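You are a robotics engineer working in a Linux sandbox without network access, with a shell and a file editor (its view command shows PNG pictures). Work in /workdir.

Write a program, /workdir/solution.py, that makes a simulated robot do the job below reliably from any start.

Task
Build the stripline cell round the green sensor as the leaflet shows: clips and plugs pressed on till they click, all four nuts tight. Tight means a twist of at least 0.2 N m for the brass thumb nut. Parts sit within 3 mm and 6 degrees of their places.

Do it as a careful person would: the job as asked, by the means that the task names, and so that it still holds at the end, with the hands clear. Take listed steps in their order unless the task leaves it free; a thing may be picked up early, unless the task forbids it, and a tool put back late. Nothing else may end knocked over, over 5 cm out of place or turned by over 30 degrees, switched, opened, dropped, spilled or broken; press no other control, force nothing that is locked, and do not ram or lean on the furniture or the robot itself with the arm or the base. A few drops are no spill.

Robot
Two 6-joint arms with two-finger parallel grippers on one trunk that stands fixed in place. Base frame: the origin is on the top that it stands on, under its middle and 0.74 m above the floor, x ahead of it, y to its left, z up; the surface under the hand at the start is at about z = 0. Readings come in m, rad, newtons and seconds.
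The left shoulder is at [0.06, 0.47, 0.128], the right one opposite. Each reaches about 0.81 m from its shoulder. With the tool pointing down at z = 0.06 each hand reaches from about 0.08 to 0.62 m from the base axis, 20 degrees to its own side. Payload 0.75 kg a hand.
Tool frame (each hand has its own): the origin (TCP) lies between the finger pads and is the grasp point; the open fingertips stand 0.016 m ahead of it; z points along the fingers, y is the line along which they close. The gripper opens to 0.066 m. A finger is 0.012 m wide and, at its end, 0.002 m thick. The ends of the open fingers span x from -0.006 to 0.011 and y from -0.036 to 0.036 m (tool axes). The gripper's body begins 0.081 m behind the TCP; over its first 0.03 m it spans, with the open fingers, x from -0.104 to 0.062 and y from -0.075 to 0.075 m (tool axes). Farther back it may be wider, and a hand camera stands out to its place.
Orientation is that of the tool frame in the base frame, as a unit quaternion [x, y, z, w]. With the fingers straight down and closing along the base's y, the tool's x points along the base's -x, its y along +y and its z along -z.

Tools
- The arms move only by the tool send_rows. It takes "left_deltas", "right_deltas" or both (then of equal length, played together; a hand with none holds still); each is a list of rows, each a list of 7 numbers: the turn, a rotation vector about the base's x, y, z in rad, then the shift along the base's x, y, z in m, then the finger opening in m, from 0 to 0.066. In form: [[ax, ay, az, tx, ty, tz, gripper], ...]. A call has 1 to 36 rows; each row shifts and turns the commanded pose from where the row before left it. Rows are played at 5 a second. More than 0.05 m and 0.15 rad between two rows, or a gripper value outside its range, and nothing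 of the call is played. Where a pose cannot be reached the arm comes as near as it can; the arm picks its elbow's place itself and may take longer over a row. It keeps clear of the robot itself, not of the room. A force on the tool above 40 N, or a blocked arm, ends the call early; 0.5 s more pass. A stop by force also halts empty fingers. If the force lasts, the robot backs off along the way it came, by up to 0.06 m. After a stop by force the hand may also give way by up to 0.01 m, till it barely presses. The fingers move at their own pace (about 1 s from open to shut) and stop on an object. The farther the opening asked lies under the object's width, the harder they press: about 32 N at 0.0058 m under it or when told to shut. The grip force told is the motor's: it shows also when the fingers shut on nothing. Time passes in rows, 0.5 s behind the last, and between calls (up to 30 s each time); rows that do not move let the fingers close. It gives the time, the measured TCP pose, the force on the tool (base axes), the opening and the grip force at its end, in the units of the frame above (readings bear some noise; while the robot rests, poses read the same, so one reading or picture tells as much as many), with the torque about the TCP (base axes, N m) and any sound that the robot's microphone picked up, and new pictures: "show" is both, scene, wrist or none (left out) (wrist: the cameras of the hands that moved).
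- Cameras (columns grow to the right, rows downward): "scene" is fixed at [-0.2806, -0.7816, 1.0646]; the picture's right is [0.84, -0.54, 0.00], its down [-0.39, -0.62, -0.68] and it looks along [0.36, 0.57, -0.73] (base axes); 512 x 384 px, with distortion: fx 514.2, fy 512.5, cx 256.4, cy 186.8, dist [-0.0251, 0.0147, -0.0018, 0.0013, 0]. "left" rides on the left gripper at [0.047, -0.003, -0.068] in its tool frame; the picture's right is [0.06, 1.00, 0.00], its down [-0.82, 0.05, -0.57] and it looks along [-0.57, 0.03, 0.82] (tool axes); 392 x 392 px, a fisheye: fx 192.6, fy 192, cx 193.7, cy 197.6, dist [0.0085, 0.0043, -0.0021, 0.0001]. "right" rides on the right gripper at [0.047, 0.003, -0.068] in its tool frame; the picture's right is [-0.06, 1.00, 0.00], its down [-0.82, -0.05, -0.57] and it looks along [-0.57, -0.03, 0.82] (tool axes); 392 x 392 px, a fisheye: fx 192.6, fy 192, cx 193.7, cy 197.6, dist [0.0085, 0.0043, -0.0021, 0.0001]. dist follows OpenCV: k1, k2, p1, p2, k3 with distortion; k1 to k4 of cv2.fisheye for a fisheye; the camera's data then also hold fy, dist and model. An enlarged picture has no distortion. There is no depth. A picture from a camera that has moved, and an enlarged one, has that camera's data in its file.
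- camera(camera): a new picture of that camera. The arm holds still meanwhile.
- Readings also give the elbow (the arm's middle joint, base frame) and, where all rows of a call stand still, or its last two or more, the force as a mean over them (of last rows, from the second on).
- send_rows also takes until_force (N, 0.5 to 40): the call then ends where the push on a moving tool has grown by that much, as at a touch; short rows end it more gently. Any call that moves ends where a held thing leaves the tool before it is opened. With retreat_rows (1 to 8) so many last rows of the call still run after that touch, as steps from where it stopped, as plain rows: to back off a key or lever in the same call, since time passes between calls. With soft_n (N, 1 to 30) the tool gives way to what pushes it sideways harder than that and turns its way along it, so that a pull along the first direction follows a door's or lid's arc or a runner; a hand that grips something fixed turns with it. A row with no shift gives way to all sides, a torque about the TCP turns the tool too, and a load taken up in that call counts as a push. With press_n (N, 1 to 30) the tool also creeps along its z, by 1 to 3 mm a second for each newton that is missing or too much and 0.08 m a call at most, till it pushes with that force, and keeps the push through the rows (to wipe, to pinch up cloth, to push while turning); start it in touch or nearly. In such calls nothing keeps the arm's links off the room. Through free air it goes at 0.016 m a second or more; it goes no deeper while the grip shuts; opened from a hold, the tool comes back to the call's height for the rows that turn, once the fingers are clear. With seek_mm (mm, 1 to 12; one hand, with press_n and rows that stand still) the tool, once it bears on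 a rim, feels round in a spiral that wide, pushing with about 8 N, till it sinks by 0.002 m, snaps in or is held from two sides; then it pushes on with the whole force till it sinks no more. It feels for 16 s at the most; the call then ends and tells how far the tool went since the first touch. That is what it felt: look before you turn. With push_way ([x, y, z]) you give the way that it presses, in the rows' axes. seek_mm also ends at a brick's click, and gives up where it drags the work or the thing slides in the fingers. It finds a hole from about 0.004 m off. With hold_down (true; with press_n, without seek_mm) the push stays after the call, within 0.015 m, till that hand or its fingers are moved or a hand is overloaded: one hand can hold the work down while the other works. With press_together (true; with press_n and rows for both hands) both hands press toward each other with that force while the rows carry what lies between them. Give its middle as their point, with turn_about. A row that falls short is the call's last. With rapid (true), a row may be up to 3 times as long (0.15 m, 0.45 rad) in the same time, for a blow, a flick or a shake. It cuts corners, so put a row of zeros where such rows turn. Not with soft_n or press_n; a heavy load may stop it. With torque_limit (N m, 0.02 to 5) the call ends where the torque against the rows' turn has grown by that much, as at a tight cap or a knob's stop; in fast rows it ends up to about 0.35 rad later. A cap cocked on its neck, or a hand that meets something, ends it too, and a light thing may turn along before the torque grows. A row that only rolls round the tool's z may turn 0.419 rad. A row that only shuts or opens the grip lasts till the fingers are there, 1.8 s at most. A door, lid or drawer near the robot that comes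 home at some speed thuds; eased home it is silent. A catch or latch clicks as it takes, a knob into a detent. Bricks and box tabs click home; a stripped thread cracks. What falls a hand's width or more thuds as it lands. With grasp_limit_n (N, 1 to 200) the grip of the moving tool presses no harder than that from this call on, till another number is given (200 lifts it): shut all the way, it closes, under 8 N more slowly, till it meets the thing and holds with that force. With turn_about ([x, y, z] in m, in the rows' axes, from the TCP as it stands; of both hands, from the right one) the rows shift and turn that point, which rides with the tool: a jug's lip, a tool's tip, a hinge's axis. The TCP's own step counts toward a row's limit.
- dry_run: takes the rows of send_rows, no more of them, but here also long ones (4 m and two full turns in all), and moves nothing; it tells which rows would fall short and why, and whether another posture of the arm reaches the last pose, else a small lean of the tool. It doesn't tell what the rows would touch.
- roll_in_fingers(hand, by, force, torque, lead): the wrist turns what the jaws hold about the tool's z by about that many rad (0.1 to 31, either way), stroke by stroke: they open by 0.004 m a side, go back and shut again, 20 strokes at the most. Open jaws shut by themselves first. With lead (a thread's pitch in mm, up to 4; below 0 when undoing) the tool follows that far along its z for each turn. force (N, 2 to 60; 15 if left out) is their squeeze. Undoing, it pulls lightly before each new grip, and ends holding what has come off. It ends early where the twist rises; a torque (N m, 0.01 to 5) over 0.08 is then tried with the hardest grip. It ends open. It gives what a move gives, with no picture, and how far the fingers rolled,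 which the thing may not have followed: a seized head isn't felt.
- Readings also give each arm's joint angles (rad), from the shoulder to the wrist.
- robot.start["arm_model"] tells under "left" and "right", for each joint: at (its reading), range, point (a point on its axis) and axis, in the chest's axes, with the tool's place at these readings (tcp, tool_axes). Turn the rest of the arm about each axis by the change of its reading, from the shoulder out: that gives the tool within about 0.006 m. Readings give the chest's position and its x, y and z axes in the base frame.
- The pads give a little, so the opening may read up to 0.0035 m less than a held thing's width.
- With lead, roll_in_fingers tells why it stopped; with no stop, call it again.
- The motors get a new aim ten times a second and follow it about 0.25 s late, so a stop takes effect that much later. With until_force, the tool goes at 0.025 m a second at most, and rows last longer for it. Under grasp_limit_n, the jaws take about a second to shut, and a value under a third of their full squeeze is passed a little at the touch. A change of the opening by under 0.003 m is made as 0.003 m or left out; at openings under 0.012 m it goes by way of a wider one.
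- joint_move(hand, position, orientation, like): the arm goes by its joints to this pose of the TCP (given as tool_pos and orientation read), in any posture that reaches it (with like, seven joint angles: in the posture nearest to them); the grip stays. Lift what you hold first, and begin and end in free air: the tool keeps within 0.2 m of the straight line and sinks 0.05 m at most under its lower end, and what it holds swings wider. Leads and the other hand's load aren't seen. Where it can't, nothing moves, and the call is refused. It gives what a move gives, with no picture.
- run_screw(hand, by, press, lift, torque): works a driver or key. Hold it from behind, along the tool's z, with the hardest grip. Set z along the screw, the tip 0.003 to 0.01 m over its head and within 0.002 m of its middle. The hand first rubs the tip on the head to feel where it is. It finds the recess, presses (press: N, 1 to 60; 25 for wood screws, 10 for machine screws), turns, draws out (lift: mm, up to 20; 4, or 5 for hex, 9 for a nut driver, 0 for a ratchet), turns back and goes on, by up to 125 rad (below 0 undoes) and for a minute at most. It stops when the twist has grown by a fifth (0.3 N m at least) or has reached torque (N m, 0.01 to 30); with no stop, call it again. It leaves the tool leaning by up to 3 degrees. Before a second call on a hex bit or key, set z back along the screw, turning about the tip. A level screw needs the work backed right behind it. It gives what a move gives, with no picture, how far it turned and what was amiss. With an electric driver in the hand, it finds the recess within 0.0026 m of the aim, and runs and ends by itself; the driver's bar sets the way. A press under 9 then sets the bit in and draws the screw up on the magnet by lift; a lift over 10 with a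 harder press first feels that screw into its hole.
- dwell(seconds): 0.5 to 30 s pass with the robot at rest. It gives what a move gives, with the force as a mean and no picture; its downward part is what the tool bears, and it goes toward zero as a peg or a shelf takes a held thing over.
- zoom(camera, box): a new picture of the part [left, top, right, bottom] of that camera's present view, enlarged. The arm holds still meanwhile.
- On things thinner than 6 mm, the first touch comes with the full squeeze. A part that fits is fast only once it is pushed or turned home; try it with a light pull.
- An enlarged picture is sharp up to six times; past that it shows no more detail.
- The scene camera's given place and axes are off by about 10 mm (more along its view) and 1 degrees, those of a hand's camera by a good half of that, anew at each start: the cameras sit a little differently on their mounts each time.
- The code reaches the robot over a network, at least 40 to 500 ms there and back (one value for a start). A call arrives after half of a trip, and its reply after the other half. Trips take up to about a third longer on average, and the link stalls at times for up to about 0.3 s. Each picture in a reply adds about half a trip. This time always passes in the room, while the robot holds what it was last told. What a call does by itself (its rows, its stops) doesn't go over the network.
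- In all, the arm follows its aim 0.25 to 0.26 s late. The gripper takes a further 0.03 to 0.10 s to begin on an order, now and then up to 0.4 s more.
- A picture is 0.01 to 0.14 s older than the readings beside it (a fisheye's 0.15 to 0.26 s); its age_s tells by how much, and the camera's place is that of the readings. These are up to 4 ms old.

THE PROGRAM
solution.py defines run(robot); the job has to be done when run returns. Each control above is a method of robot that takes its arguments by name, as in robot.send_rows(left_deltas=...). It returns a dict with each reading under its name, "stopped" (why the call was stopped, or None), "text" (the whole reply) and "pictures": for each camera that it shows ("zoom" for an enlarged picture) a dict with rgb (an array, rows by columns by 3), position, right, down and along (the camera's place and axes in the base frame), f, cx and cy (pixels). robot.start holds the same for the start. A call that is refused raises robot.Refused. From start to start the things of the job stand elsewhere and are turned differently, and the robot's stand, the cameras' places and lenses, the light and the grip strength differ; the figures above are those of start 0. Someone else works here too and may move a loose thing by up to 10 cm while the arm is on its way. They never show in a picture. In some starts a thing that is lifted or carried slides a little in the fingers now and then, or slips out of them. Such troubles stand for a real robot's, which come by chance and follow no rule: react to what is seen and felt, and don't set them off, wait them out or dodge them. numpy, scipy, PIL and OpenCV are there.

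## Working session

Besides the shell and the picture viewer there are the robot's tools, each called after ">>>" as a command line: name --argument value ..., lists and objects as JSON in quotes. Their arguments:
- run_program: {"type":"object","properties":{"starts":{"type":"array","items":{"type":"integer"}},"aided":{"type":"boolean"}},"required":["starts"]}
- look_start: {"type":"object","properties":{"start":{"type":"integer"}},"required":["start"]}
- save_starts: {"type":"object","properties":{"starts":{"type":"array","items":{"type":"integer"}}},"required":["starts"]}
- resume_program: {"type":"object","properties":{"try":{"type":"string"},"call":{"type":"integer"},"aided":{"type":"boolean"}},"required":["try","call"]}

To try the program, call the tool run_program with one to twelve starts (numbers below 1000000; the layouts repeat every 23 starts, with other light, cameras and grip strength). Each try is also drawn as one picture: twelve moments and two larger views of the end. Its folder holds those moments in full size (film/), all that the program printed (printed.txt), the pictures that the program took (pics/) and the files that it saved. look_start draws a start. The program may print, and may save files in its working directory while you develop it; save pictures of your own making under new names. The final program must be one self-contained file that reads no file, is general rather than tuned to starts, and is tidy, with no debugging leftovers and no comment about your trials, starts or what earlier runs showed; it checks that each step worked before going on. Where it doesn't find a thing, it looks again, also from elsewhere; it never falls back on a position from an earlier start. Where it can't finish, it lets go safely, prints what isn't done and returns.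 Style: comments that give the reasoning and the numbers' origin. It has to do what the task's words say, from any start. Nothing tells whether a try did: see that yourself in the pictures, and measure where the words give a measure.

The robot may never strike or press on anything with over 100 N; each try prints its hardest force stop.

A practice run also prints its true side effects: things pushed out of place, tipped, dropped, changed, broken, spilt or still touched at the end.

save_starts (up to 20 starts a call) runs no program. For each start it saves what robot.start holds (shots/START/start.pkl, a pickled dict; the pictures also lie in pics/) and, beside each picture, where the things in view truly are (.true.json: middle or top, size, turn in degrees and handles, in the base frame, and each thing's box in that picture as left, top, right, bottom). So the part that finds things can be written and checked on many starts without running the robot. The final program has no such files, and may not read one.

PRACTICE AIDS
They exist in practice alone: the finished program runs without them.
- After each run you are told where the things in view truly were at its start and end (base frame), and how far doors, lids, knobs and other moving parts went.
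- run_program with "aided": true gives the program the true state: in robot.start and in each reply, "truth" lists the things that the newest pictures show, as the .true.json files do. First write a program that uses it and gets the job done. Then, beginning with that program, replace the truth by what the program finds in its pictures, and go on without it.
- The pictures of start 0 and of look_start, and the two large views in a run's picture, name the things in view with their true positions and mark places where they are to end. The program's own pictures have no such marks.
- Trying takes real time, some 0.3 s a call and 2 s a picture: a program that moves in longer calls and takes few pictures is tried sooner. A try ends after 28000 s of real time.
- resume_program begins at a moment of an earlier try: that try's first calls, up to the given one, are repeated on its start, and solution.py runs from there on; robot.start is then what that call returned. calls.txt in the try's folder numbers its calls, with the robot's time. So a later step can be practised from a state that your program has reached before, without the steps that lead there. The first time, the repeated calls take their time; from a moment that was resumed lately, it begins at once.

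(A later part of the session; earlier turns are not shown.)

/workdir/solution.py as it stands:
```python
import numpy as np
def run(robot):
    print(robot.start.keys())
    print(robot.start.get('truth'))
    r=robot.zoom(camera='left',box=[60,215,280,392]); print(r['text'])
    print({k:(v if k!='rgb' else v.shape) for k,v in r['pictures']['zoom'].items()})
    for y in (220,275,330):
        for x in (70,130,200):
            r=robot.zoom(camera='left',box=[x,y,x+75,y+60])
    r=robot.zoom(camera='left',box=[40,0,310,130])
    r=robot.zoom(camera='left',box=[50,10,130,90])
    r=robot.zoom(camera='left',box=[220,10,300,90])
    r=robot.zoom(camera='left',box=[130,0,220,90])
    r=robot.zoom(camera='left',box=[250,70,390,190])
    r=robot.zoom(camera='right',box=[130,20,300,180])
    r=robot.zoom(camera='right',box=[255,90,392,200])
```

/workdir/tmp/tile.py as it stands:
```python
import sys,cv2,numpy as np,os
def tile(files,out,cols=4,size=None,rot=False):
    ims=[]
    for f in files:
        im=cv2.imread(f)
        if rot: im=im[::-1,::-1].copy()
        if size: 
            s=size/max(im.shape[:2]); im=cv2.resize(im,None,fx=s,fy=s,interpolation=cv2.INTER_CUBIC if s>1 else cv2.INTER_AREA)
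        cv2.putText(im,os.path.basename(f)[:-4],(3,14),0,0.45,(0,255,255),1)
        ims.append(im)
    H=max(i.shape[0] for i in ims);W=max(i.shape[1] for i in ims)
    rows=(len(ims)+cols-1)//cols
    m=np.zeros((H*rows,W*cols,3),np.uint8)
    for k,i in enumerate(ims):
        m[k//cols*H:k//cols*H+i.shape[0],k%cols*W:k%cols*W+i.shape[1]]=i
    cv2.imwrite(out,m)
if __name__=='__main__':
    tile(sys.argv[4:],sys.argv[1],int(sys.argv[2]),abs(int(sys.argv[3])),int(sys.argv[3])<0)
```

View /workdir/tmp/a.png

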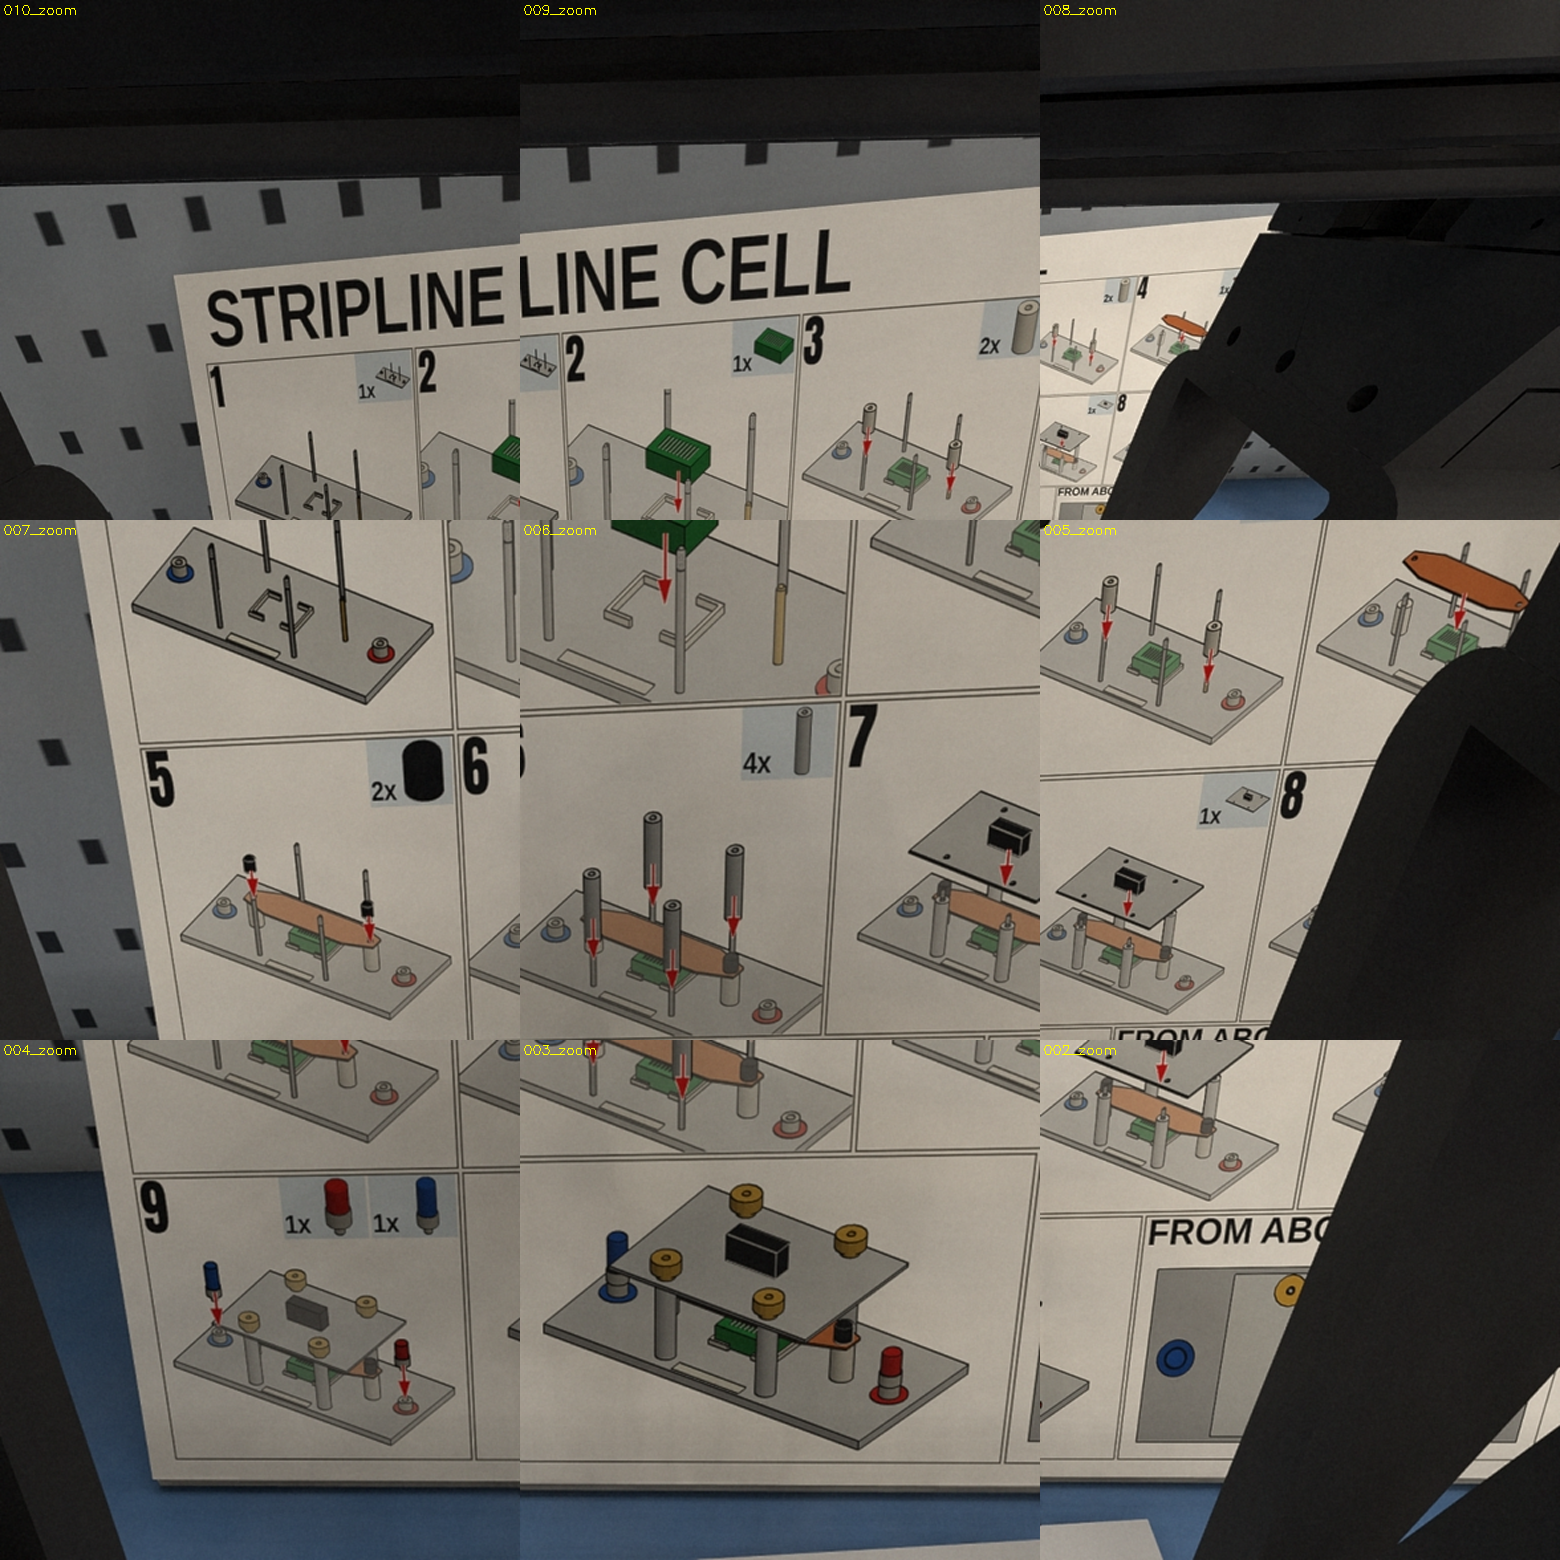

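```bash
cd /workdir; python3 tmp/tile.py tmp/a.png 4 480 $(ls runs/003_start0/pics/*zoom*.png | sed -n 11,17p); python3 - <<'E'
import json,glob
for s in range(20):
    seen={}
    for c in ('scene','left','right'):
        for t in json.load(open(f'shots/{s}/pics/000_{c}.true.json'))['things']:
            seen[(t['name'],tuple(t['centre']))]=t
    print('---',s)
    by={}
    for (n,c),t in seen.items(): by.setdefault(n,[]).append(t)
    for n,ts in sorted(by.items()):
        print('  ',n,ts[0]['size'],'; '.join(f"{t['centre']} y{t['yaw']:.0f} t{t['tilt']}" for t in ts))
E
```

```text
--- 0
   blue attenuator [0.019, 0.019, 0.049] [0.419, -0.245, 0.009] y-146 t92
   brass thumb nut [0.026, 0.025, 0.017] [0.055, -0.185, 0.009] y-105 t0; [-0.076, -0.226, 0.009] y-40 t0; [0.023, -0.124, 0.009] y72 t0; [0.334, -0.255, 0.009] y-67 t0
   cell roof [0.2, 0.14, 0.027] [0.4, -0.018, 0.026] y-84 t2
   contact clip [0.016, 0.016, 0.015] [0.343, 0.274, 0.008] y41 t0; [0.301, 0.316, 0.008] y143 t0
   copper strip [0.2, 0.048, 0.002] [0.377, 0.123, 0.013] y-83 t0
   green sensor [0.056, 0.036, 0.018] [0.3, -0.399, 0.009] y24 t0
   pillar [0.018, 0.017, 0.072] [0.289, 0.239, 0.044] y175 t0; [0.285, 0.188, 0.044] y175 t0; [0.237, 0.244, 0.044] y175 t0; [0.233, 0.192, 0.044] y175 t0
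   white insulator [0.02, 0.019, 0.034] [0.039, 0.205, 0.017] y103 t0; [0.308, 0.131, 0.017] y-150 t0
--- 1
   blue attenuator [0.019, 0.019, 0.049] [0.252, -0.276, 0.033] y53 t0
   brass thumb nut [0.026, 0.025, 0.017] [0.412, -0.262, 0.009] y-84 t0; [0.347, -0.357, 0.009] y-26 t0; [0.227, -0.226, 0.017] y180 t0; [0.479, -0.298, 0.009] y-114 t0
   cell roof [0.2, 0.14, 0.027] [0.469, -0.118, 0.026] y-87 t0
   contact clip [0.016, 0.016, 0.015] [0.255, 0.304, 0.008] y100 t0; [0.167, 0.324, 0.008] y15 t0
   copper strip [0.2, 0.048, 0.002] [0.457, 0.115, 0.013] y-90 t0
   green sensor [0.056, 0.036, 0.018] [0.067, -0.294, 0.009] y-16 t0
   pillar [0.018, 0.017, 0.072] [0.386, 0.239, 0.044] y175 t0; [0.382, 0.187, 0.044] y175 t0; [0.334, 0.243, 0.044] y175 t0; [0.33, 0.191, 0.044] y175 t0
   white insulator [0.02, 0.019, 0.034] [0.521, 0.109, 0.017] y115 t0; [0.342, 0.344, 0.017] y37 t0
--- 2
   blue attenuator [0.019, 0.019, 0.049] [0.156, -0.31, 0.009] y-115 t92
   brass thumb nut [0.026, 0.025, 0.017] [0.427, -0.392, 0.009] y47 t0; [0.309, -0.367, 0.009] y64 t0; [0.393, -0.185, 0.009] y-63 t0; [0.178, -0.4, 0.009] y73 t0
   cell roof [0.2, 0.14, 0.027] [0.498, -0.117, 0.026] y91 t0
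   contact clip [0.016, 0.016, 0.015] [0.402, 0.101, 0.008] y120 t0; [0.401, 0.058, 0.008] y-167 t0
   copper strip [0.2, 0.048, 0.002] [0.474, 0.108, 0.013] y-87 t0
   green sensor [0.056, 0.036, 0.018] [0.498, -0.322, 0.009] y-76 t0
   pillar [0.018, 0.017, 0.072] [0.383, 0.279, 0.044] y-174 t0; [0.389, 0.228, 0.044] y-174 t0; [0.332, 0.274, 0.044] y-174 t0; [0.337, 0.222, 0.044] y-174 t0
   white insulator [0.02, 0.019, 0.034] [0.157, 0.169, 0.017] y-71 t0; [0.466, 0.285, 0.017] y24 t0
--- 3
   blue attenuator [0.019, 0.019, 0.049] [0.067, -0.234, 0.009] y36 t92
   brass thumb nut [0.026, 0.025, 0.017] [0.431, -0.315, 0.009] y41 t0; [0.247, -0.25, 0.017] y-19 t0; [0.426, -0.37, 0.009] y-89 t0; [0.139, -0.191, 0.009] y-165 t0
   cell roof [0.2, 0.14, 0.027] [0.475, -0.109, 0.026] y-92 t0
   contact clip [0.016, 0.016, 0.015] [0.106, 0.243, 0.008] y-86 t0; [0.434, 0.338, 0.008] y78 t0
   copper strip [0.2, 0.048, 0.002] [0.492, 0.129, 0.013] y-102 t0
   green sensor [0.056, 0.036, 0.018] [0.263, -0.404, 0.009] y0 t0
   pillar [0.018, 0.017, 0.072] [0.39, 0.248, 0.044] y176 t0; [0.386, 0.196, 0.044] y176 t0; [0.338, 0.252, 0.044] y176 t0; [0.334, 0.2, 0.044] y176 t0
   white insulator [0.02, 0.019, 0.034] [0.061, 0.158, 0.017] y-33 t0; [0.201, 0.326, 0.017] y30 t0
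--- 4
   blue attenuator [0.019, 0.019, 0.049] [0.081, -0.026, 0.009] y69 t92
   brass thumb nut [0.026, 0.025, 0.017] [0.315, -0.413, 0.009] y67 t0; [0.301, -0.324, 0.009] y-109 t0; [0.473, -0.341, 0.009] y-130 t0; [0.148, -0.23, 0.017] y23 t0
   cell roof [0.2, 0.14, 0.027] [0.461, -0.109, 0.026] y-93 t0
   contact clip [0.016, 0.016, 0.015] [0.386, 0.312, 0.008] y-125 t0; [0.273, 0.32, 0.008] y-67 t0
   copper strip [0.2, 0.048, 0.002] [0.466, 0.117, 0.013] y-97 t0
   green sensor [0.056, 0.036, 0.018] [0.419, -0.269, 0.009] y-41 t0
   pillar [0.018, 0.017, 0.072] [0.378, 0.243, 0.044] y-179 t0; [0.379, 0.191, 0.044] y-179 t0; [0.326, 0.242, 0.044] y-179 t0; [0.327, 0.19, 0.044] y-179 t0
   white insulator [0.02, 0.019, 0.034] [0.327, 0.328, 0.017] y120 t0; [0.153, -0.036, 0.017] y-74 t0
--- 5
   blue attenuator [0.019, 0.019, 0.049] [0.099, -0.3, 0.009] y-96 t92
   brass thumb nut [0.026, 0.025, 0.017] [0.146, -0.16, 0.009] y0 t0; [0.179, -0.26, 0.012] y84 t90; [0.06, -0.135, 0.009] y-54 t0; [0.247, -0.336, 0.012] y0 t90
   cell roof [0.2, 0.14, 0.027] [0.468, -0.189, 0.025] y87 t4
   contact clip [0.016, 0.016, 0.015] [0.39, 0.01, 0.008] y85 t0; [0.114, -0.037, 0.008] y-138 t0
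   copper strip [0.2, 0.048, 0.002] [0.466, 0.073, 0.013] y-90 t0
   green sensor [0.056, 0.036, 0.018] [0.376, -0.427, 0.009] y115 t0
   pillar [0.018, 0.017, 0.072] [0.358, 0.241, 0.044] y177 t0; [0.355, 0.189, 0.044] y177 t0; [0.306, 0.244, 0.044] y177 t0; [0.303, 0.192, 0.044] y177 t0
   white insulator [0.02, 0.019, 0.034] [0.446, 0.241, 0.017] y63 t0; [0.079, 0.278, 0.017] y-163 t0
--- 6
   blue attenuator [0.019, 0.019, 0.049] [0.119, -0.037, 0.009] y-159 t92
   brass thumb nut [0.026, 0.025, 0.017] [0.496, -0.156, 0.009] y24 t0; [0.194, -0.379, 0.009] y-22 t0; [0.492, -0.319, 0.009] y71 t0; [0.183, -0.268, 0.012] y-103 t90
   cell roof [0.2, 0.14, 0.027] [0.502, 0.156, 0.024] y88 t9
   contact clip [0.016, 0.016, 0.015] [0.153, 0.285, 0.008] y3 t0; [0.3, 0.307, 0.008] y179 t0
   copper strip [0.2, 0.048, 0.002] [0.457, 0.115, 0.013] y-90 t0
   green sensor [0.056, 0.036, 0.018] [0.426, -0.249, 0.009] y-101 t0
   pillar [0.018, 0.017, 0.072] [0.379, 0.249, 0.044] y-177 t0; [0.382, 0.198, 0.044] y-177 t0; [0.327, 0.247, 0.044] y-177 t0; [0.33, 0.195, 0.044] y-177 t0
   white insulator [0.02, 0.019, 0.034] [0.398, 0.34, 0.017] y-78 t0; [0.52, 0.018, 0.017] y-165 t0
--- 7
   blue attenuator [0.019, 0.019, 0.049] [0.115, -0.304, 0.009] y41 t92
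   brass thumb nut [0.026, 0.025, 0.017] [0.033, -0.246, 0.009] y-169 t0; [0.472, -0.361, 0.009] y147 t0; [0.257, -0.422, 0.009] y98 t0; [0.121, -0.096, 0.009] y-100 t0
   cell roof [0.2, 0.14, 0.027] [0.492, -0.117, 0.026] y-81 t0
   contact clip [0.016, 0.016, 0.015] [0.439, 0.31, 0.008] y-3 t0; [0.207, 0.306, 0.008] y45 t0
   copper strip [0.2, 0.048, 0.002] [0.509, 0.123, 0.013] y-92 t0
   green sensor [0.056, 0.036, 0.018] [0.55, -0.274, 0.009] y158 t0
   pillar [0.018, 0.017, 0.072] [0.378, 0.256, 0.044] y180 t0; [0.378, 0.204, 0.044] y180 t0; [0.326, 0.256, 0.044] y180 t0; [0.326, 0.204, 0.044] y180 t0
   white insulator [0.02, 0.019, 0.034] [0.112, 0.222, 0.017] y-40 t0; [0.157, 0.246, 0.017] y151 t0
--- 8
   blue attenuator [0.019, 0.019, 0.049] [0.103, -0.086, 0.009] y-166 t92
   brass thumb nut [0.026, 0.025, 0.017] [0.428, -0.274, 0.009] y105 t0; [0.298, -0.375, 0.009] y145 t0; [0.515, -0.282, 0.009] y-116 t0; [0.074, -0.154, 0.009] y77 t0
   cell roof [0.2, 0.14, 0.027] [0.465, -0.115, 0.026] y-90 t0
   contact clip [0.016, 0.016, 0.015] [0.396, 0.058, 0.008] y153 t0; [0.538, 0.022, 0.008] y-67 t0
   copper strip [0.2, 0.048, 0.002] [0.458, 0.163, 0.013] y-94 t0
   green sensor [0.056, 0.036, 0.018] [0.437, -0.401, 0.009] y-58 t0
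   pillar [0.018, 0.017, 0.072] [0.383, 0.238, 0.044] y174 t0; [0.377, 0.187, 0.044] y174 t0; [0.331, 0.243, 0.044] y174 t0; [0.326, 0.192, 0.044] y174 t0
   white insulator [0.02, 0.019, 0.034] [0.098, 0.157, 0.017] y26 t0; [0.399, 0.339, 0.017] y48 t0
--- 9
   blue attenuator [0.019, 0.019, 0.049] [0.121, -0.11, 0.009] y2 t92
   brass thumb nut [0.026, 0.025, 0.017] [0.534, -0.32, 0.009] y29 t0; [0.206, -0.39, 0.009] y170 t0; [0.063, -0.276, 0.009] y-157 t0; [0.096, -0.047, 0.009] y36 t0
   cell roof [0.2, 0.14, 0.027] [0.501, -0.121, 0.026] y92 t0
   contact clip [0.016, 0.016, 0.015] [0.181, 0.051, 0.008] y49 t0; [0.142, 0.137, 0.008] y-62 t0
   copper strip [0.2, 0.048, 0.002] [0.482, 0.114, 0.013] y-95 t0
   green sensor [0.056, 0.036, 0.018] [0.3, -0.365, 0.009] y-27 t0
   pillar [0.018, 0.017, 0.072] [0.385, 0.258, 0.044] y179 t0; [0.384, 0.206, 0.044] y179 t0; [0.333, 0.259, 0.044] y179 t0; [0.332, 0.207, 0.044] y179 t0
   white insulator [0.02, 0.019, 0.034] [0.222, 0.315, 0.017] y-34 t0; [0.229, 0.376, 0.017] y50 t0
--- 10
   blue attenuator [0.019, 0.019, 0.049] [0.518, -0.189, 0.009] y171 t92
   brass thumb nut [0.026, 0.025, 0.017] [0.468, -0.357, 0.009] y0 t0; [0.128, -0.17, 0.017] y-175 t0; [0.277, -0.296, 0.009] y74 t0; [0.129, -0.284, 0.009] y68 t0
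   cell roof [0.2, 0.14, 0.027] [0.486, -0.042, 0.026] y82 t1
   contact clip [0.016, 0.016, 0.015] [0.394, 0.355, 0.008] y129 t0; [0.145, 0.191, 0.008] y-142 t0
   copper strip [0.2, 0.048, 0.002] [0.459, 0.159, 0.013] y-88 t0
   green sensor [0.056, 0.036, 0.018] [0.451, -0.209, 0.009] y-75 t0
   pillar [0.018, 0.017, 0.072] [0.372, 0.245, 0.044] y180 t0; [0.371, 0.193, 0.044] y180 t0; [0.32, 0.246, 0.044] y180 t0; [0.319, 0.194, 0.044] y180 t0
   white insulator [0.02, 0.019, 0.034] [0.322, 0.301, 0.017] y-173 t0; [0.125, 0.279, 0.017] y83 t0
--- 11
   blue attenuator [0.019, 0.019, 0.049] [0.049, -0.306, 0.009] y-20 t92
   brass thumb nut [0.026, 0.025, 0.017] [0.523, -0.306, 0.009] y-83 t0; [0.158, -0.002, 0.009] y34 t0; [0.201, -0.335, 0.012] y179 t90; [0.068, -0.186, 0.009] y-85 t0
   cell roof [0.2, 0.14, 0.027] [0.459, -0.108, 0.026] y-88 t0
   contact clip [0.016, 0.016, 0.015] [0.235, 0.202, 0.016] y-56 t0; [0.115, 0.233, 0.008] y7 t0
   copper strip [0.2, 0.048, 0.002] [0.457, 0.115, 0.013] y-90 t0
   green sensor [0.056, 0.036, 0.018] [0.314, -0.373, 0.009] y-96 t0
   pillar [0.018, 0.017, 0.072] [0.372, 0.266, 0.044] y-173 t0; [0.378, 0.215, 0.044] y-173 t0; [0.32, 0.26, 0.044] y-173 t0; [0.326, 0.209, 0.044] y-173 t0
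   white insulator [0.02, 0.019, 0.034] [0.59, 0.195, 0.017] y-78 t0; [0.395, 0.039, 0.017] y67 t0
--- 12
   blue attenuator [0.019, 0.019, 0.049] [0.135, -0.076, 0.009] y-16 t92
   brass thumb nut [0.026, 0.025, 0.017] [0.339, -0.37, 0.009] y88 t0; [0.443, -0.393, 0.009] y-161 t0; [0.407, -0.266, 0.009] y-19 t0; [0.088, -0.172, 0.009] y138 t0
   cell roof [0.2, 0.14, 0.027] [0.485, -0.106, 0.026] y-89 t0
   contact clip [0.016, 0.016, 0.015] [0.431, 0.298, 0.008] y150 t0; [0.054, 0.278, 0.008] y112 t0
   copper strip [0.2, 0.048, 0.002] [0.488, 0.121, 0.013] y-93 t0
   green sensor [0.056, 0.036, 0.018] [0.485, -0.264, 0.009] y169 t0
   pillar [0.018, 0.017, 0.072] [0.378, 0.256, 0.044] y180 t0; [0.378, 0.204, 0.044] y180 t0; [0.326, 0.256, 0.044] y180 t0; [0.326, 0.204, 0.044] y180 t0
   white insulator [0.02, 0.019, 0.034] [0.058, 0.156, 0.017] y130 t0; [0.298, 0.383, 0.017] y-82 t0
--- 13
   blue attenuator [0.019, 0.019, 0.049] [0.465, -0.315, 0.009] y-89 t92
   brass thumb nut [0.026, 0.025, 0.017] [0.114, -0.195, 0.009] y111 t0; [0.374, -0.391, 0.009] y-143 t0; [0.299, -0.361, 0.009] y-11 t0; [0.214, -0.399, 0.009] y-2 t0
   cell roof [0.2, 0.14, 0.027] [0.478, -0.075, 0.023] y178 t5
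   contact clip [0.016, 0.016, 0.015] [0.254, 0.31, 0.008] y23 t88; [0.06, 0.061, 0.008] y102 t0
   copper strip [0.2, 0.048, 0.002] [0.457, 0.115, 0.013] y-90 t0
   green sensor [0.056, 0.036, 0.018] [0.072, -0.327, 0.009] y-89 t0
   pillar [0.018, 0.017, 0.072] [0.363, 0.301, 0.044] y-162 t0; [0.378, 0.251, 0.044] y-162 t0; [0.313, 0.285, 0.044] y-162 t0; [0.329, 0.236, 0.044] y-162 t0
   white insulator [0.02, 0.019, 0.034] [0.531, 0.127, 0.017] y76 t0; [0.068, 0.224, 0.017] y32 t0
--- 14
   blue attenuator [0.019, 0.019, 0.049] [0.215, -0.369, 0.009] y-179 t92
   brass thumb nut [0.026, 0.025, 0.017] [0.162, -0.014, 0.009] y-86 t0; [0.51, -0.351, 0.009] y-60 t0; [0.396, -0.348, 0.009] y29 t0; [0.156, -0.373, 0.009] y80 t0
   cell roof [0.2, 0.14, 0.027] [0.479, -0.14, 0.026] y-99 t0
   contact clip [0.016, 0.016, 0.015] [0.184, 0.204, 0.016] y-104 t0; [0.409, 0.271, 0.008] y53 t0
   copper strip [0.2, 0.048, 0.002] [0.498, 0.124, 0.013] y-96 t0
   green sensor [0.056, 0.036, 0.018] [0.041, -0.122, 0.009] y-94 t0
   pillar [0.018, 0.017, 0.072] [0.333, 0.243, 0.044] y-179 t0; [0.334, 0.191, 0.044] y-179 t0; [0.281, 0.242, 0.044] y-179 t0; [0.282, 0.19, 0.044] y-179 t0
   white insulator [0.02, 0.019, 0.034] [0.227, 0.32, 0.017] y-43 t0; [0.166, 0.116, 0.017] y111 t0
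--- 15
   blue attenuator [0.019, 0.019, 0.049] [0.067, -0.314, 0.009] y-116 t92
   brass thumb nut [0.026, 0.025, 0.017] [0.348, -0.318, 0.009] y-35 t0; [0.003, -0.212, 0.009] y-135 t0; [0.033, -0.085, 0.009] y-3 t0; [0.189, -0.372, 0.009] y163 t0
   cell roof [0.2, 0.14, 0.027] [0.357, -0.162, 0.026] y-88 t0
   contact clip [0.016, 0.016, 0.015] [0.165, 0.256, 0.016] y0 t0; [0.301, 0.179, 0.008] y-7 t0
   copper strip [0.2, 0.048, 0.002] [0.403, 0.122, 0.013] y-77 t0
   green sensor [0.056, 0.036, 0.018] [0.3, -0.39, 0.009] y-84 t0
   pillar [0.018, 0.017, 0.072] [0.252, 0.25, 0.044] y-178 t0; [0.254, 0.198, 0.044] y-178 t0; [0.2, 0.248, 0.044] y-178 t0; [0.202, 0.196, 0.044] y-178 t0
   white insulator [0.02, 0.019, 0.034] [-0.009, 0.202, 0.017] y143 t0; [0.353, 0.335, 0.017] y-113 t0
--- 16
   blue attenuator [0.019, 0.019, 0.049] [0.367, -0.231, 0.009] y155 t92
   brass thumb nut [0.026, 0.025, 0.017] [0.433, -0.176, 0.009] y-125 t0; [0.299, -0.261, 0.009] y-105 t0; [0.425, -0.288, 0.009] y-46 t0; [0.024, -0.207, 0.009] y123 t0
   cell roof [0.2, 0.14, 0.027] [0.378, -0.023, 0.026] y-111 t2
   contact clip [0.016, 0.016, 0.015] [-0.098, 0.115, 0.008] y3 t0; [0.07, 0.045, 0.008] y161 t0
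   copper strip [0.2, 0.048, 0.002] [0.357, 0.115, 0.013] y-90 t0
   green sensor [0.056, 0.036, 0.018] [0.329, -0.37, 0.009] y-133 t0
   pillar [0.018, 0.017, 0.072] [0.262, 0.268, 0.044] y178 t0; [0.26, 0.216, 0.044] y178 t0; [0.211, 0.27, 0.044] y178 t0; [0.208, 0.218, 0.044] y178 t0
   white insulator [0.02, 0.019, 0.034] [0.449, 0.218, 0.017] y-21 t0; [0.464, 0.165, 0.017] y108 t0
--- 17
   blue attenuator [0.019, 0.019, 0.049] [0.416, -0.226, 0.009] y-25 t92
   brass thumb nut [0.026, 0.025, 0.017] [0.533, -0.199, 0.009] y-72 t0; [0.095, -0.328, 0.009] y-42 t0; [0.22, -0.376, 0.009] y-51 t0; [0.171, -0.308, 0.009] y16 t0
   cell roof [0.2, 0.14, 0.027] [0.467, -0.028, 0.026] y77 t2
   contact clip [0.016, 0.016, 0.015] [0.528, 0.136, 0.008] y164 t0; [0.156, 0.177, 0.008] y178 t0
   copper strip [0.2, 0.048, 0.002] [0.45, 0.131, 0.013] y-92 t0
   green sensor [0.056, 0.036, 0.018] [0.436, -0.354, 0.009] y-102 t0
   pillar [0.018, 0.017, 0.072] [0.378, 0.256, 0.044] y180 t0; [0.378, 0.204, 0.044] y180 t0; [0.326, 0.256, 0.044] y180 t0; [0.326, 0.204, 0.044] y180 t0
   white insulator [0.02, 0.019, 0.034] [0.131, 0.281, 0.017] y-27 t0; [0.2, 0.321, 0.017] y-24 t0
--- 18
   blue attenuator [0.019, 0.019, 0.049] [0.012, -0.166, 0.009] y-113 t92
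   brass thumb nut [0.026, 0.025, 0.017] [0.281, -0.415, 0.009] y-180 t0; [0.187, -0.397, 0.009] y40 t0; [0.262, -0.365, 0.009] y-55 t0; [0.357, -0.262, 0.009] y53 t0
   cell roof [0.2, 0.14, 0.027] [0.413, -0.124, 0.026] y90 t0
   contact clip [0.016, 0.016, 0.015] [0.288, 0.148, 0.008] y-80 t0; [0.171, 0.337, 0.008] y-79 t0
   copper strip [0.2, 0.048, 0.002] [0.411, 0.121, 0.013] y-99 t0
   green sensor [0.056, 0.036, 0.018] [0.391, -0.333, 0.009] y9 t0
   pillar [0.018, 0.017, 0.072] [0.286, 0.265, 0.044] y-179 t0; [0.287, 0.213, 0.044] y-179 t0; [0.234, 0.264, 0.044] y-179 t0; [0.236, 0.212, 0.044] y-179 t0
   white insulator [0.02, 0.019, 0.034] [0.085, 0.352, 0.017] y113 t0; [0.32, 0.318, 0.017] y24 t0
--- 19
   blue attenuator [0.019, 0.019, 0.049] [0.43, -0.259, 0.009] y111 t92
   brass thumb nut [0.026, 0.025, 0.017] [0.05, -0.172, 0.009] y-123 t0; [0.095, -0.055, 0.009] y100 t0; [0.285, -0.339, 0.017] y33 t0; [0.561, -0.333, 0.009] y9 t0
   cell roof [0.2, 0.14, 0.027] [0.489, -0.107, 0.026] y-88 t0
   contact clip [0.016, 0.016, 0.015] [0.393, 0.125, 0.008] y57 t0; [0.4, 0.026, 0.008] y-75 t0
   copper strip [0.2, 0.048, 0.002] [0.479, 0.136, 0.013] y-85 t0
   green sensor [0.056, 0.036, 0.018] [0.378, -0.391, 0.009] y-157 t0
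   pillar [0.018, 0.017, 0.072] [0.361, 0.324, 0.044] y-165 t0; [0.374, 0.274, 0.044] y-165 t0; [0.31, 0.311, 0.044] y-165 t0; [0.324, 0.261, 0.044] y-165 t0
   white insulator [0.02, 0.019, 0.034] [0.009, 0.131, 0.017] y99 t0; [0.178, 0.143, 0.017] y-175 t0
```

View /workdir/tmp/a.png

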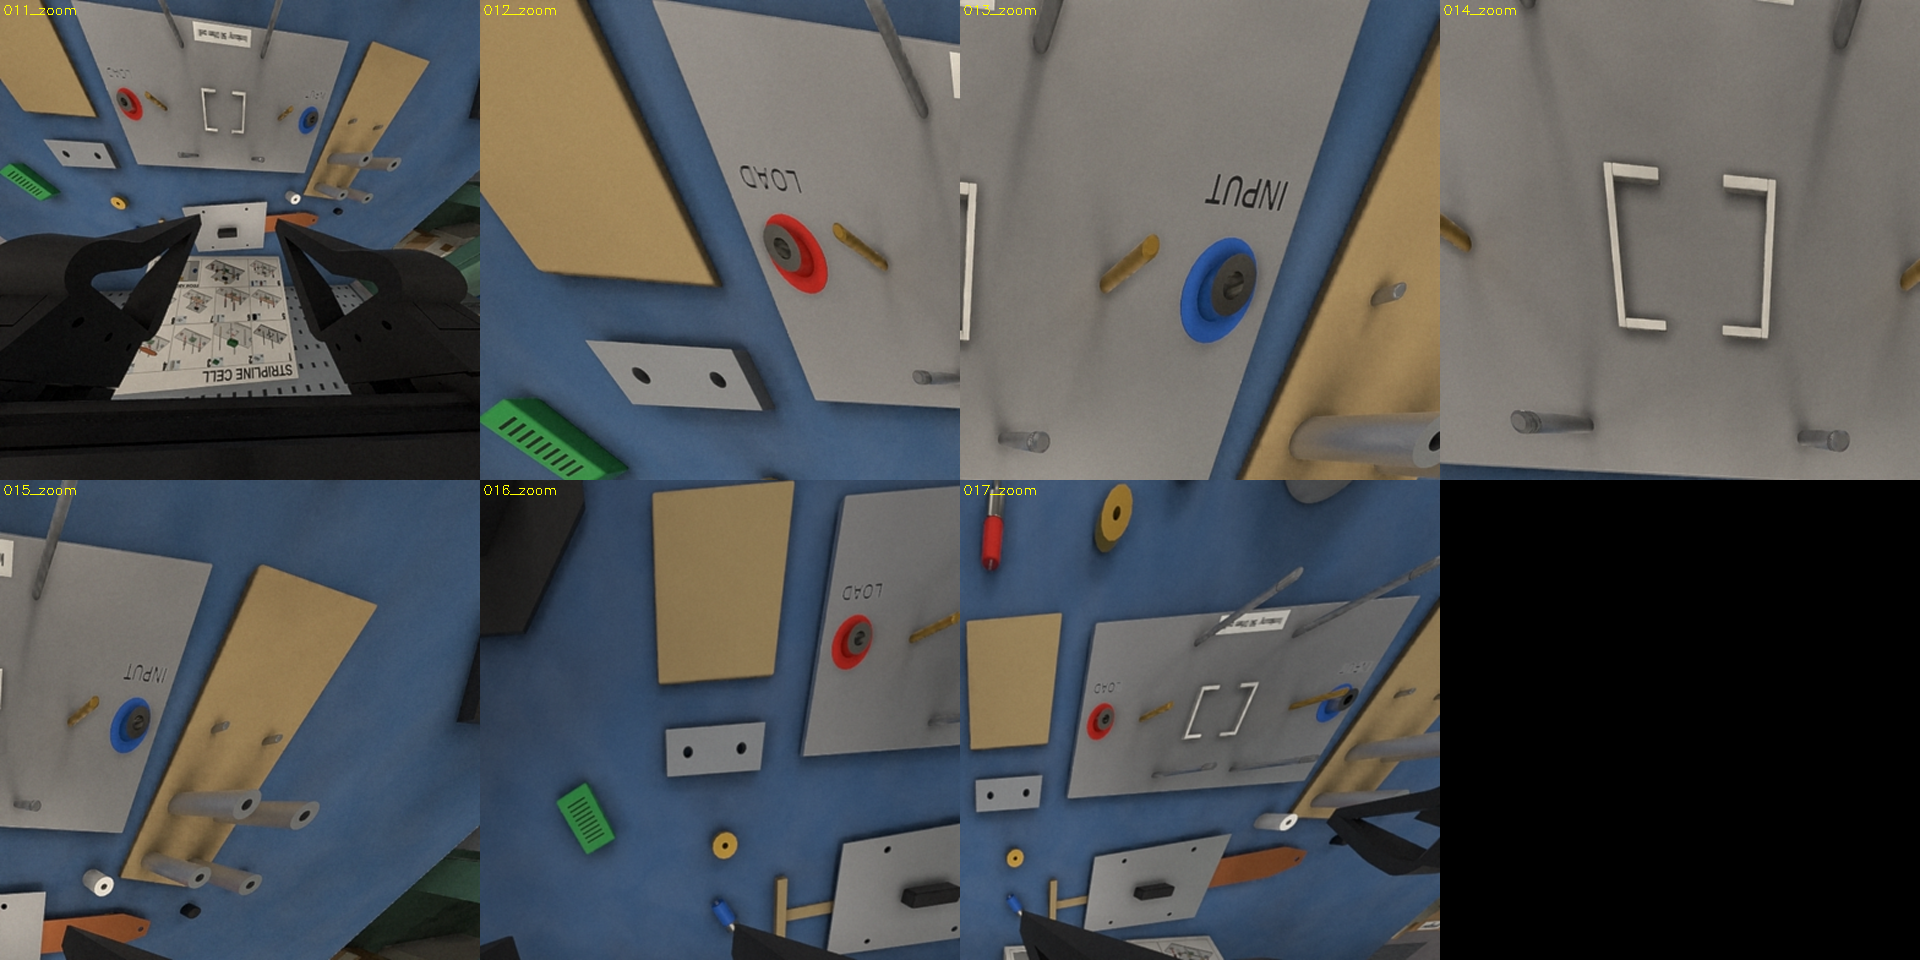

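```bash
cd /workdir; mkdir -p dev
cat > dev/exp_head.py <<'E'
import numpy as np, pickle, time
from scipy.spatial.transform import Rotation as Rot
np.set_printoptions(precision=4,suppress=True,linewidth=160)
LOG=[]
class Rec:
    def __init__(s,robot): s.r=robot; s.last=robot.start; LOG.append(('start',{},robot.start))
    def __getattr__(s,n):
        def f(**k):
            t=time.time(); r=getattr(s.r,n)(**k); r['wall']=time.time()-t
            LOG.append((n,k,r))
            if 'left_tool_pos' in r: s.last=r
            return r
        return f
def pose(r,h): return np.array(r[h+'_tool_pos']),Rot.from_quat(r[h+'_orientation']).as_matrix()
def down(yaw,tilt=0,roll=0):
    return (Rot.from_euler('z',yaw,degrees=True)*Rot.from_euler('y',180+tilt,degrees=True)*Rot.from_euler('x',roll,degrees=True)).as_matrix()
def rows(dp,dr,g,step=0.03,astep=0.12,hold=0):
    n=max(1,int(np.ceil(max(np.linalg.norm(dp)/step,np.linalg.norm(dr)/astep))))
    return [[*map(float,np.r_[dr/n,dp/n]),g]]*n+[[0,0,0,0,0,0,g]]*hold
def goto(R,h,p,M,g=0.066,**k):
    p0,M0=pose(R.last,h)
    rw=rows(np.array(p)-p0,Rot.from_matrix(M@M0.T).as_rotvec(),g,hold=1)
    while len(rw)>36:
        R.send_rows(**{h+'_deltas':rw[:30]}); rw=rw[30:]
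    return R.send_rows(**{h+'_deltas':rw},**k)
def save(): pickle.dump(LOG,open('log.pkl','wb'))
E
cat > dev/e1.py <<'E'
def run(robot):
    R=Rec(robot); h='left'
    r=goto(R,h,[0.25,0.1,0.16],down(0)); print(r['text'])
    def rep(tag,r):
        p,M=pose(r,h); print(tag,p,np.degrees(Rot.from_matrix(M@down(0).T).as_rotvec()).round(2),r[h+'_wrist_force'],r['t'],round(r['wall'],2),r['stopped'])
    rep('goto',r)
    for i in range(3): rep('zero',R.send_rows(left_deltas=[[0,0,0,0,0,0,0.066]]))
    for ax in range(3):
        for sg in (1,-1):
            for i in range(7):
                d=[0,0,0,0,0,0,0.066]; d[3+ax]=sg*0.001
                rep(f'ax{ax} {sg}',R.send_rows(left_deltas=[d]))
    for i in range(5): rep('goto',goto(R,h,[0.3,0.15,0.1],down(0)))
    r=R.camera(camera='left'); print(r['wall'],r.keys(),r['text'])
    r=R.zoom(camera='left',box=[150,100,250,200]); print(r['wall'],r.keys())
    r=R.camera(camera='scene'); print(r['wall'])
    r=R.dry_run(left_deltas=[[0,0,0,0.3,-0.3,0,0.066]]); print(r)
    save()
E
cat dev/exp_head.py dev/e1.py > solution.py
```

```text
(no output)
```

>>> run_program --starts '[1]'

```text
start 1: the program ran to its end; ended at 43 s after 55 calls; force stops 0; side effects: none; picture: runs/004_start1/film.png
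truly, at the start (base frame, m): pillar middle [0.386, 0.239, 0.044], turned 175.0 degrees; pillar middle [0.382, 0.187, 0.044], turned 175.0 degrees; pillar middle [0.334, 0.243, 0.044], turned 175.0 degrees; pillar middle [0.33, 0.191, 0.044], turned 175.0 degrees; white insulator middle [0.521, 0.109, 0.017], turned 115.0 degrees; white insulator middle [0.342, 0.344, 0.017], turned 37.0 degrees; green sensor middle [0.067, -0.294, 0.009], turned -16.0 degrees; copper strip middle [0.457, 0.115, 0.013], turned -90.0 degrees; cell roof middle [0.469, -0.118, 0.026], turned -87.0 degrees; brass thumb nut middle [0.412, -0.262, 0.009], turned -84.0 degrees; brass thumb nut middle [0.347, -0.357, 0.009], turned -26.0 degrees; brass thumb nut middle [0.227, -0.226, 0.017], turned 180.0 degrees; brass thumb nut middle [0.479, -0.298, 0.009], turned -114.0 degrees; contact clip middle [0.255, 0.304, 0.008], turned 100.0 degrees; contact clip middle [0.167, 0.324, 0.008], turned 15.0 degrees; blue attenuator middle [0.252, -0.276, 0.033], turned 53.0 degrees
truly, at the end (base frame, m): pillar middle [0.386, 0.239, 0.044], turned 175.0 degrees; pillar middle [0.382, 0.187, 0.044], turned 175.0 degrees; pillar middle [0.33, 0.191, 0.044], turned 175.0 degrees; white insulator middle [0.521, 0.109, 0.017], turned 115.0 degrees; white insulator middle [0.342, 0.344, 0.017], turned 37.0 degrees; green sensor middle [0.067, -0.294, 0.009], turned -16.0 degrees; copper strip middle [0.457, 0.115, 0.013], turned -90.0 degrees; cell roof middle [0.469, -0.118, 0.026], turned -87.0 degrees; brass thumb nut middle [0.412, -0.262, 0.009], turned -84.0 degrees; brass thumb nut middle [0.347, -0.357, 0.009], turned -26.0 degrees; brass thumb nut middle [0.227, -0.226, 0.017], turned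 180.0 degrees; brass thumb nut middle [0.479, -0.298, 0.009], turned -114.0 degrees; contact clip middle [0.255, 0.304, 0.008], turned 100.0 degrees; contact clip middle [0.167, 0.324, 0.008], turned 15.0 degrees; blue attenuator middle [0.252, -0.276, 0.033], turned 53.0 degrees; red load middle [0.186, -0.344, 0.009], turned -143.0 degrees
[-0.8, 1.9, -2.2] 22.7 0.69 None
ax1 -1 [0.2492 0.1077 0.1611] [ 0.23  0.23 -0.11] [-1.5, 5.1, -3.9] 23.5 0.46 None
ax1 -1 [0.2495 0.1069 0.1629] [ 0.    0.23 -0.11] [-2.6, 6.6, -3.0] 24.3 0.46 None
ax1 -1 [0.2495 0.1067 0.163 ] [ 0.    0.23 -0.11] [-2.2, 6.2, -2.5] 25.1 0.52 None
ax1 -1 [0.2493 0.1057 0.1644] [-0.23  0.11 -0.11] [-2.8, 8.0, -3.1] 26.1 0.64 None
ax2 1 [0.2496 0.1048 0.1645] [-0.23  0.11 -0.11] [-3.5, 7.7, -3.5] 26.9 0.48 None
ax2 1 [0.2494 0.1052 0.1646] [-0.11  0.11 -0.11] [-3.1, 7.6, -2.7] 27.7 0.47 None
ax2 1 [0.2496 0.1054 0.1658] [-0.11  0.11 -0.11] [-2.2, 6.1, -3.6] 28.4 0.82 None
ax2 1 [0.2495 0.105  0.1665] [-0.11  0.11 -0.11] [-3.1, 6.2, -2.6] 29.2 0.51 None
ax2 1 [0.2493 0.1053 0.1668] [ 0.    0.23 -0.11] [-2.1, 5.9, -2.8] 30.0 0.53 None
ax2 1 [0.2497 0.1047 0.1687] [ 0.    0.23 -0.11] [-2.7, 6.2, -3.5] 30.8 0.5 None
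ax2 1 [0.2495 0.1049 0.1691] [ 0.11  0.23 -0.11] [-2.5, 6.5, -3.4] 31.6 0.49 None
ax2 -1 [0.2495 0.1048 0.1692] [ 0.    0.23 -0.11] [-2.3, 4.9, -1.9] 32.4 0.48 None
ax2 -1 [0.2495 0.1045 0.1695] [ 0.    0.11 -0.11] [-1.7, 4.8, -0.5] 33.1 0.44 None
ax2 -1 [0.2498 0.1038 0.1695] [-0.23  0.   -0.11] [-0.9, 3.2, 0.4] 33.9 0.66 None
ax2 -1 [0.2502 0.1033 0.1695] [-0.46  0.   -0.11] [-0.3, 0.7, 1.0] 34.7 0.53 None
ax2 -1 [0.2505 0.1023 0.1691] [-0.57 -0.23 -0.11] [1.4, -3.2, 2.9] 35.5 0.55 None
ax2 -1 [0.2505 0.102  0.1684] [-0.8  -0.23 -0.11] [1.2, -2.1, 2.0] 36.3 0.51 None
ax2 -1 [0.2507 0.1021 0.1677] [-0.8  -0.23 -0.11] [2.3, -3.1, 1.9] 37.1 0.51 None
goto [0.2973 0.1507 0.0998] [-0.11  0.11  0.11] [-1.6, 1.3, 2.2] 38.6 1.08 None
goto [0.2977 0.1509 0.0985] [0.11 0.23 0.11] [-3.3, 3.8, -0.3] 39.6 0.92 None
goto [0.2988 0.1506 0.0987] [0.23 0.34 0.11] [-6.3, 6.1, -1.7] 40.6 0.65 None
goto [0.3008 0.151  0.099 ] [ 0.46 -0.11 -0.46] [-2.3, 3.1, -1.7] 41.6 0.6 None
goto [0.3013 0.1502 0.0989] [ 0.23 -0.23 -0.34] [-3.8, 3.7, -0.9] 42.6 0.6 None
0.7544419765472412 dict_keys(['stopped', 'text', 'taken', 'pictures', 'wall']) taken
0.6315791606903076 dict_keys(['stopped', 'text', '3.47 times; it has an f, cx and cy of its own', 'pictures', 'wall'])
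0.6272261142730713
{'stopped': None, 'text': 'left hand would fall short: row 1 (row 1: the arm is stretched; short by 0.244 m and 0.0 rad; no clear posture reaches the last pose from here)', 'left hand would fall short': 'row 1 (row 1: the arm is stretched; short by 0.244 m and 0.0 rad; no clear posture reaches the last pose from here)', 'pictures': {}, 'wall': 0.15766382217407227}
```

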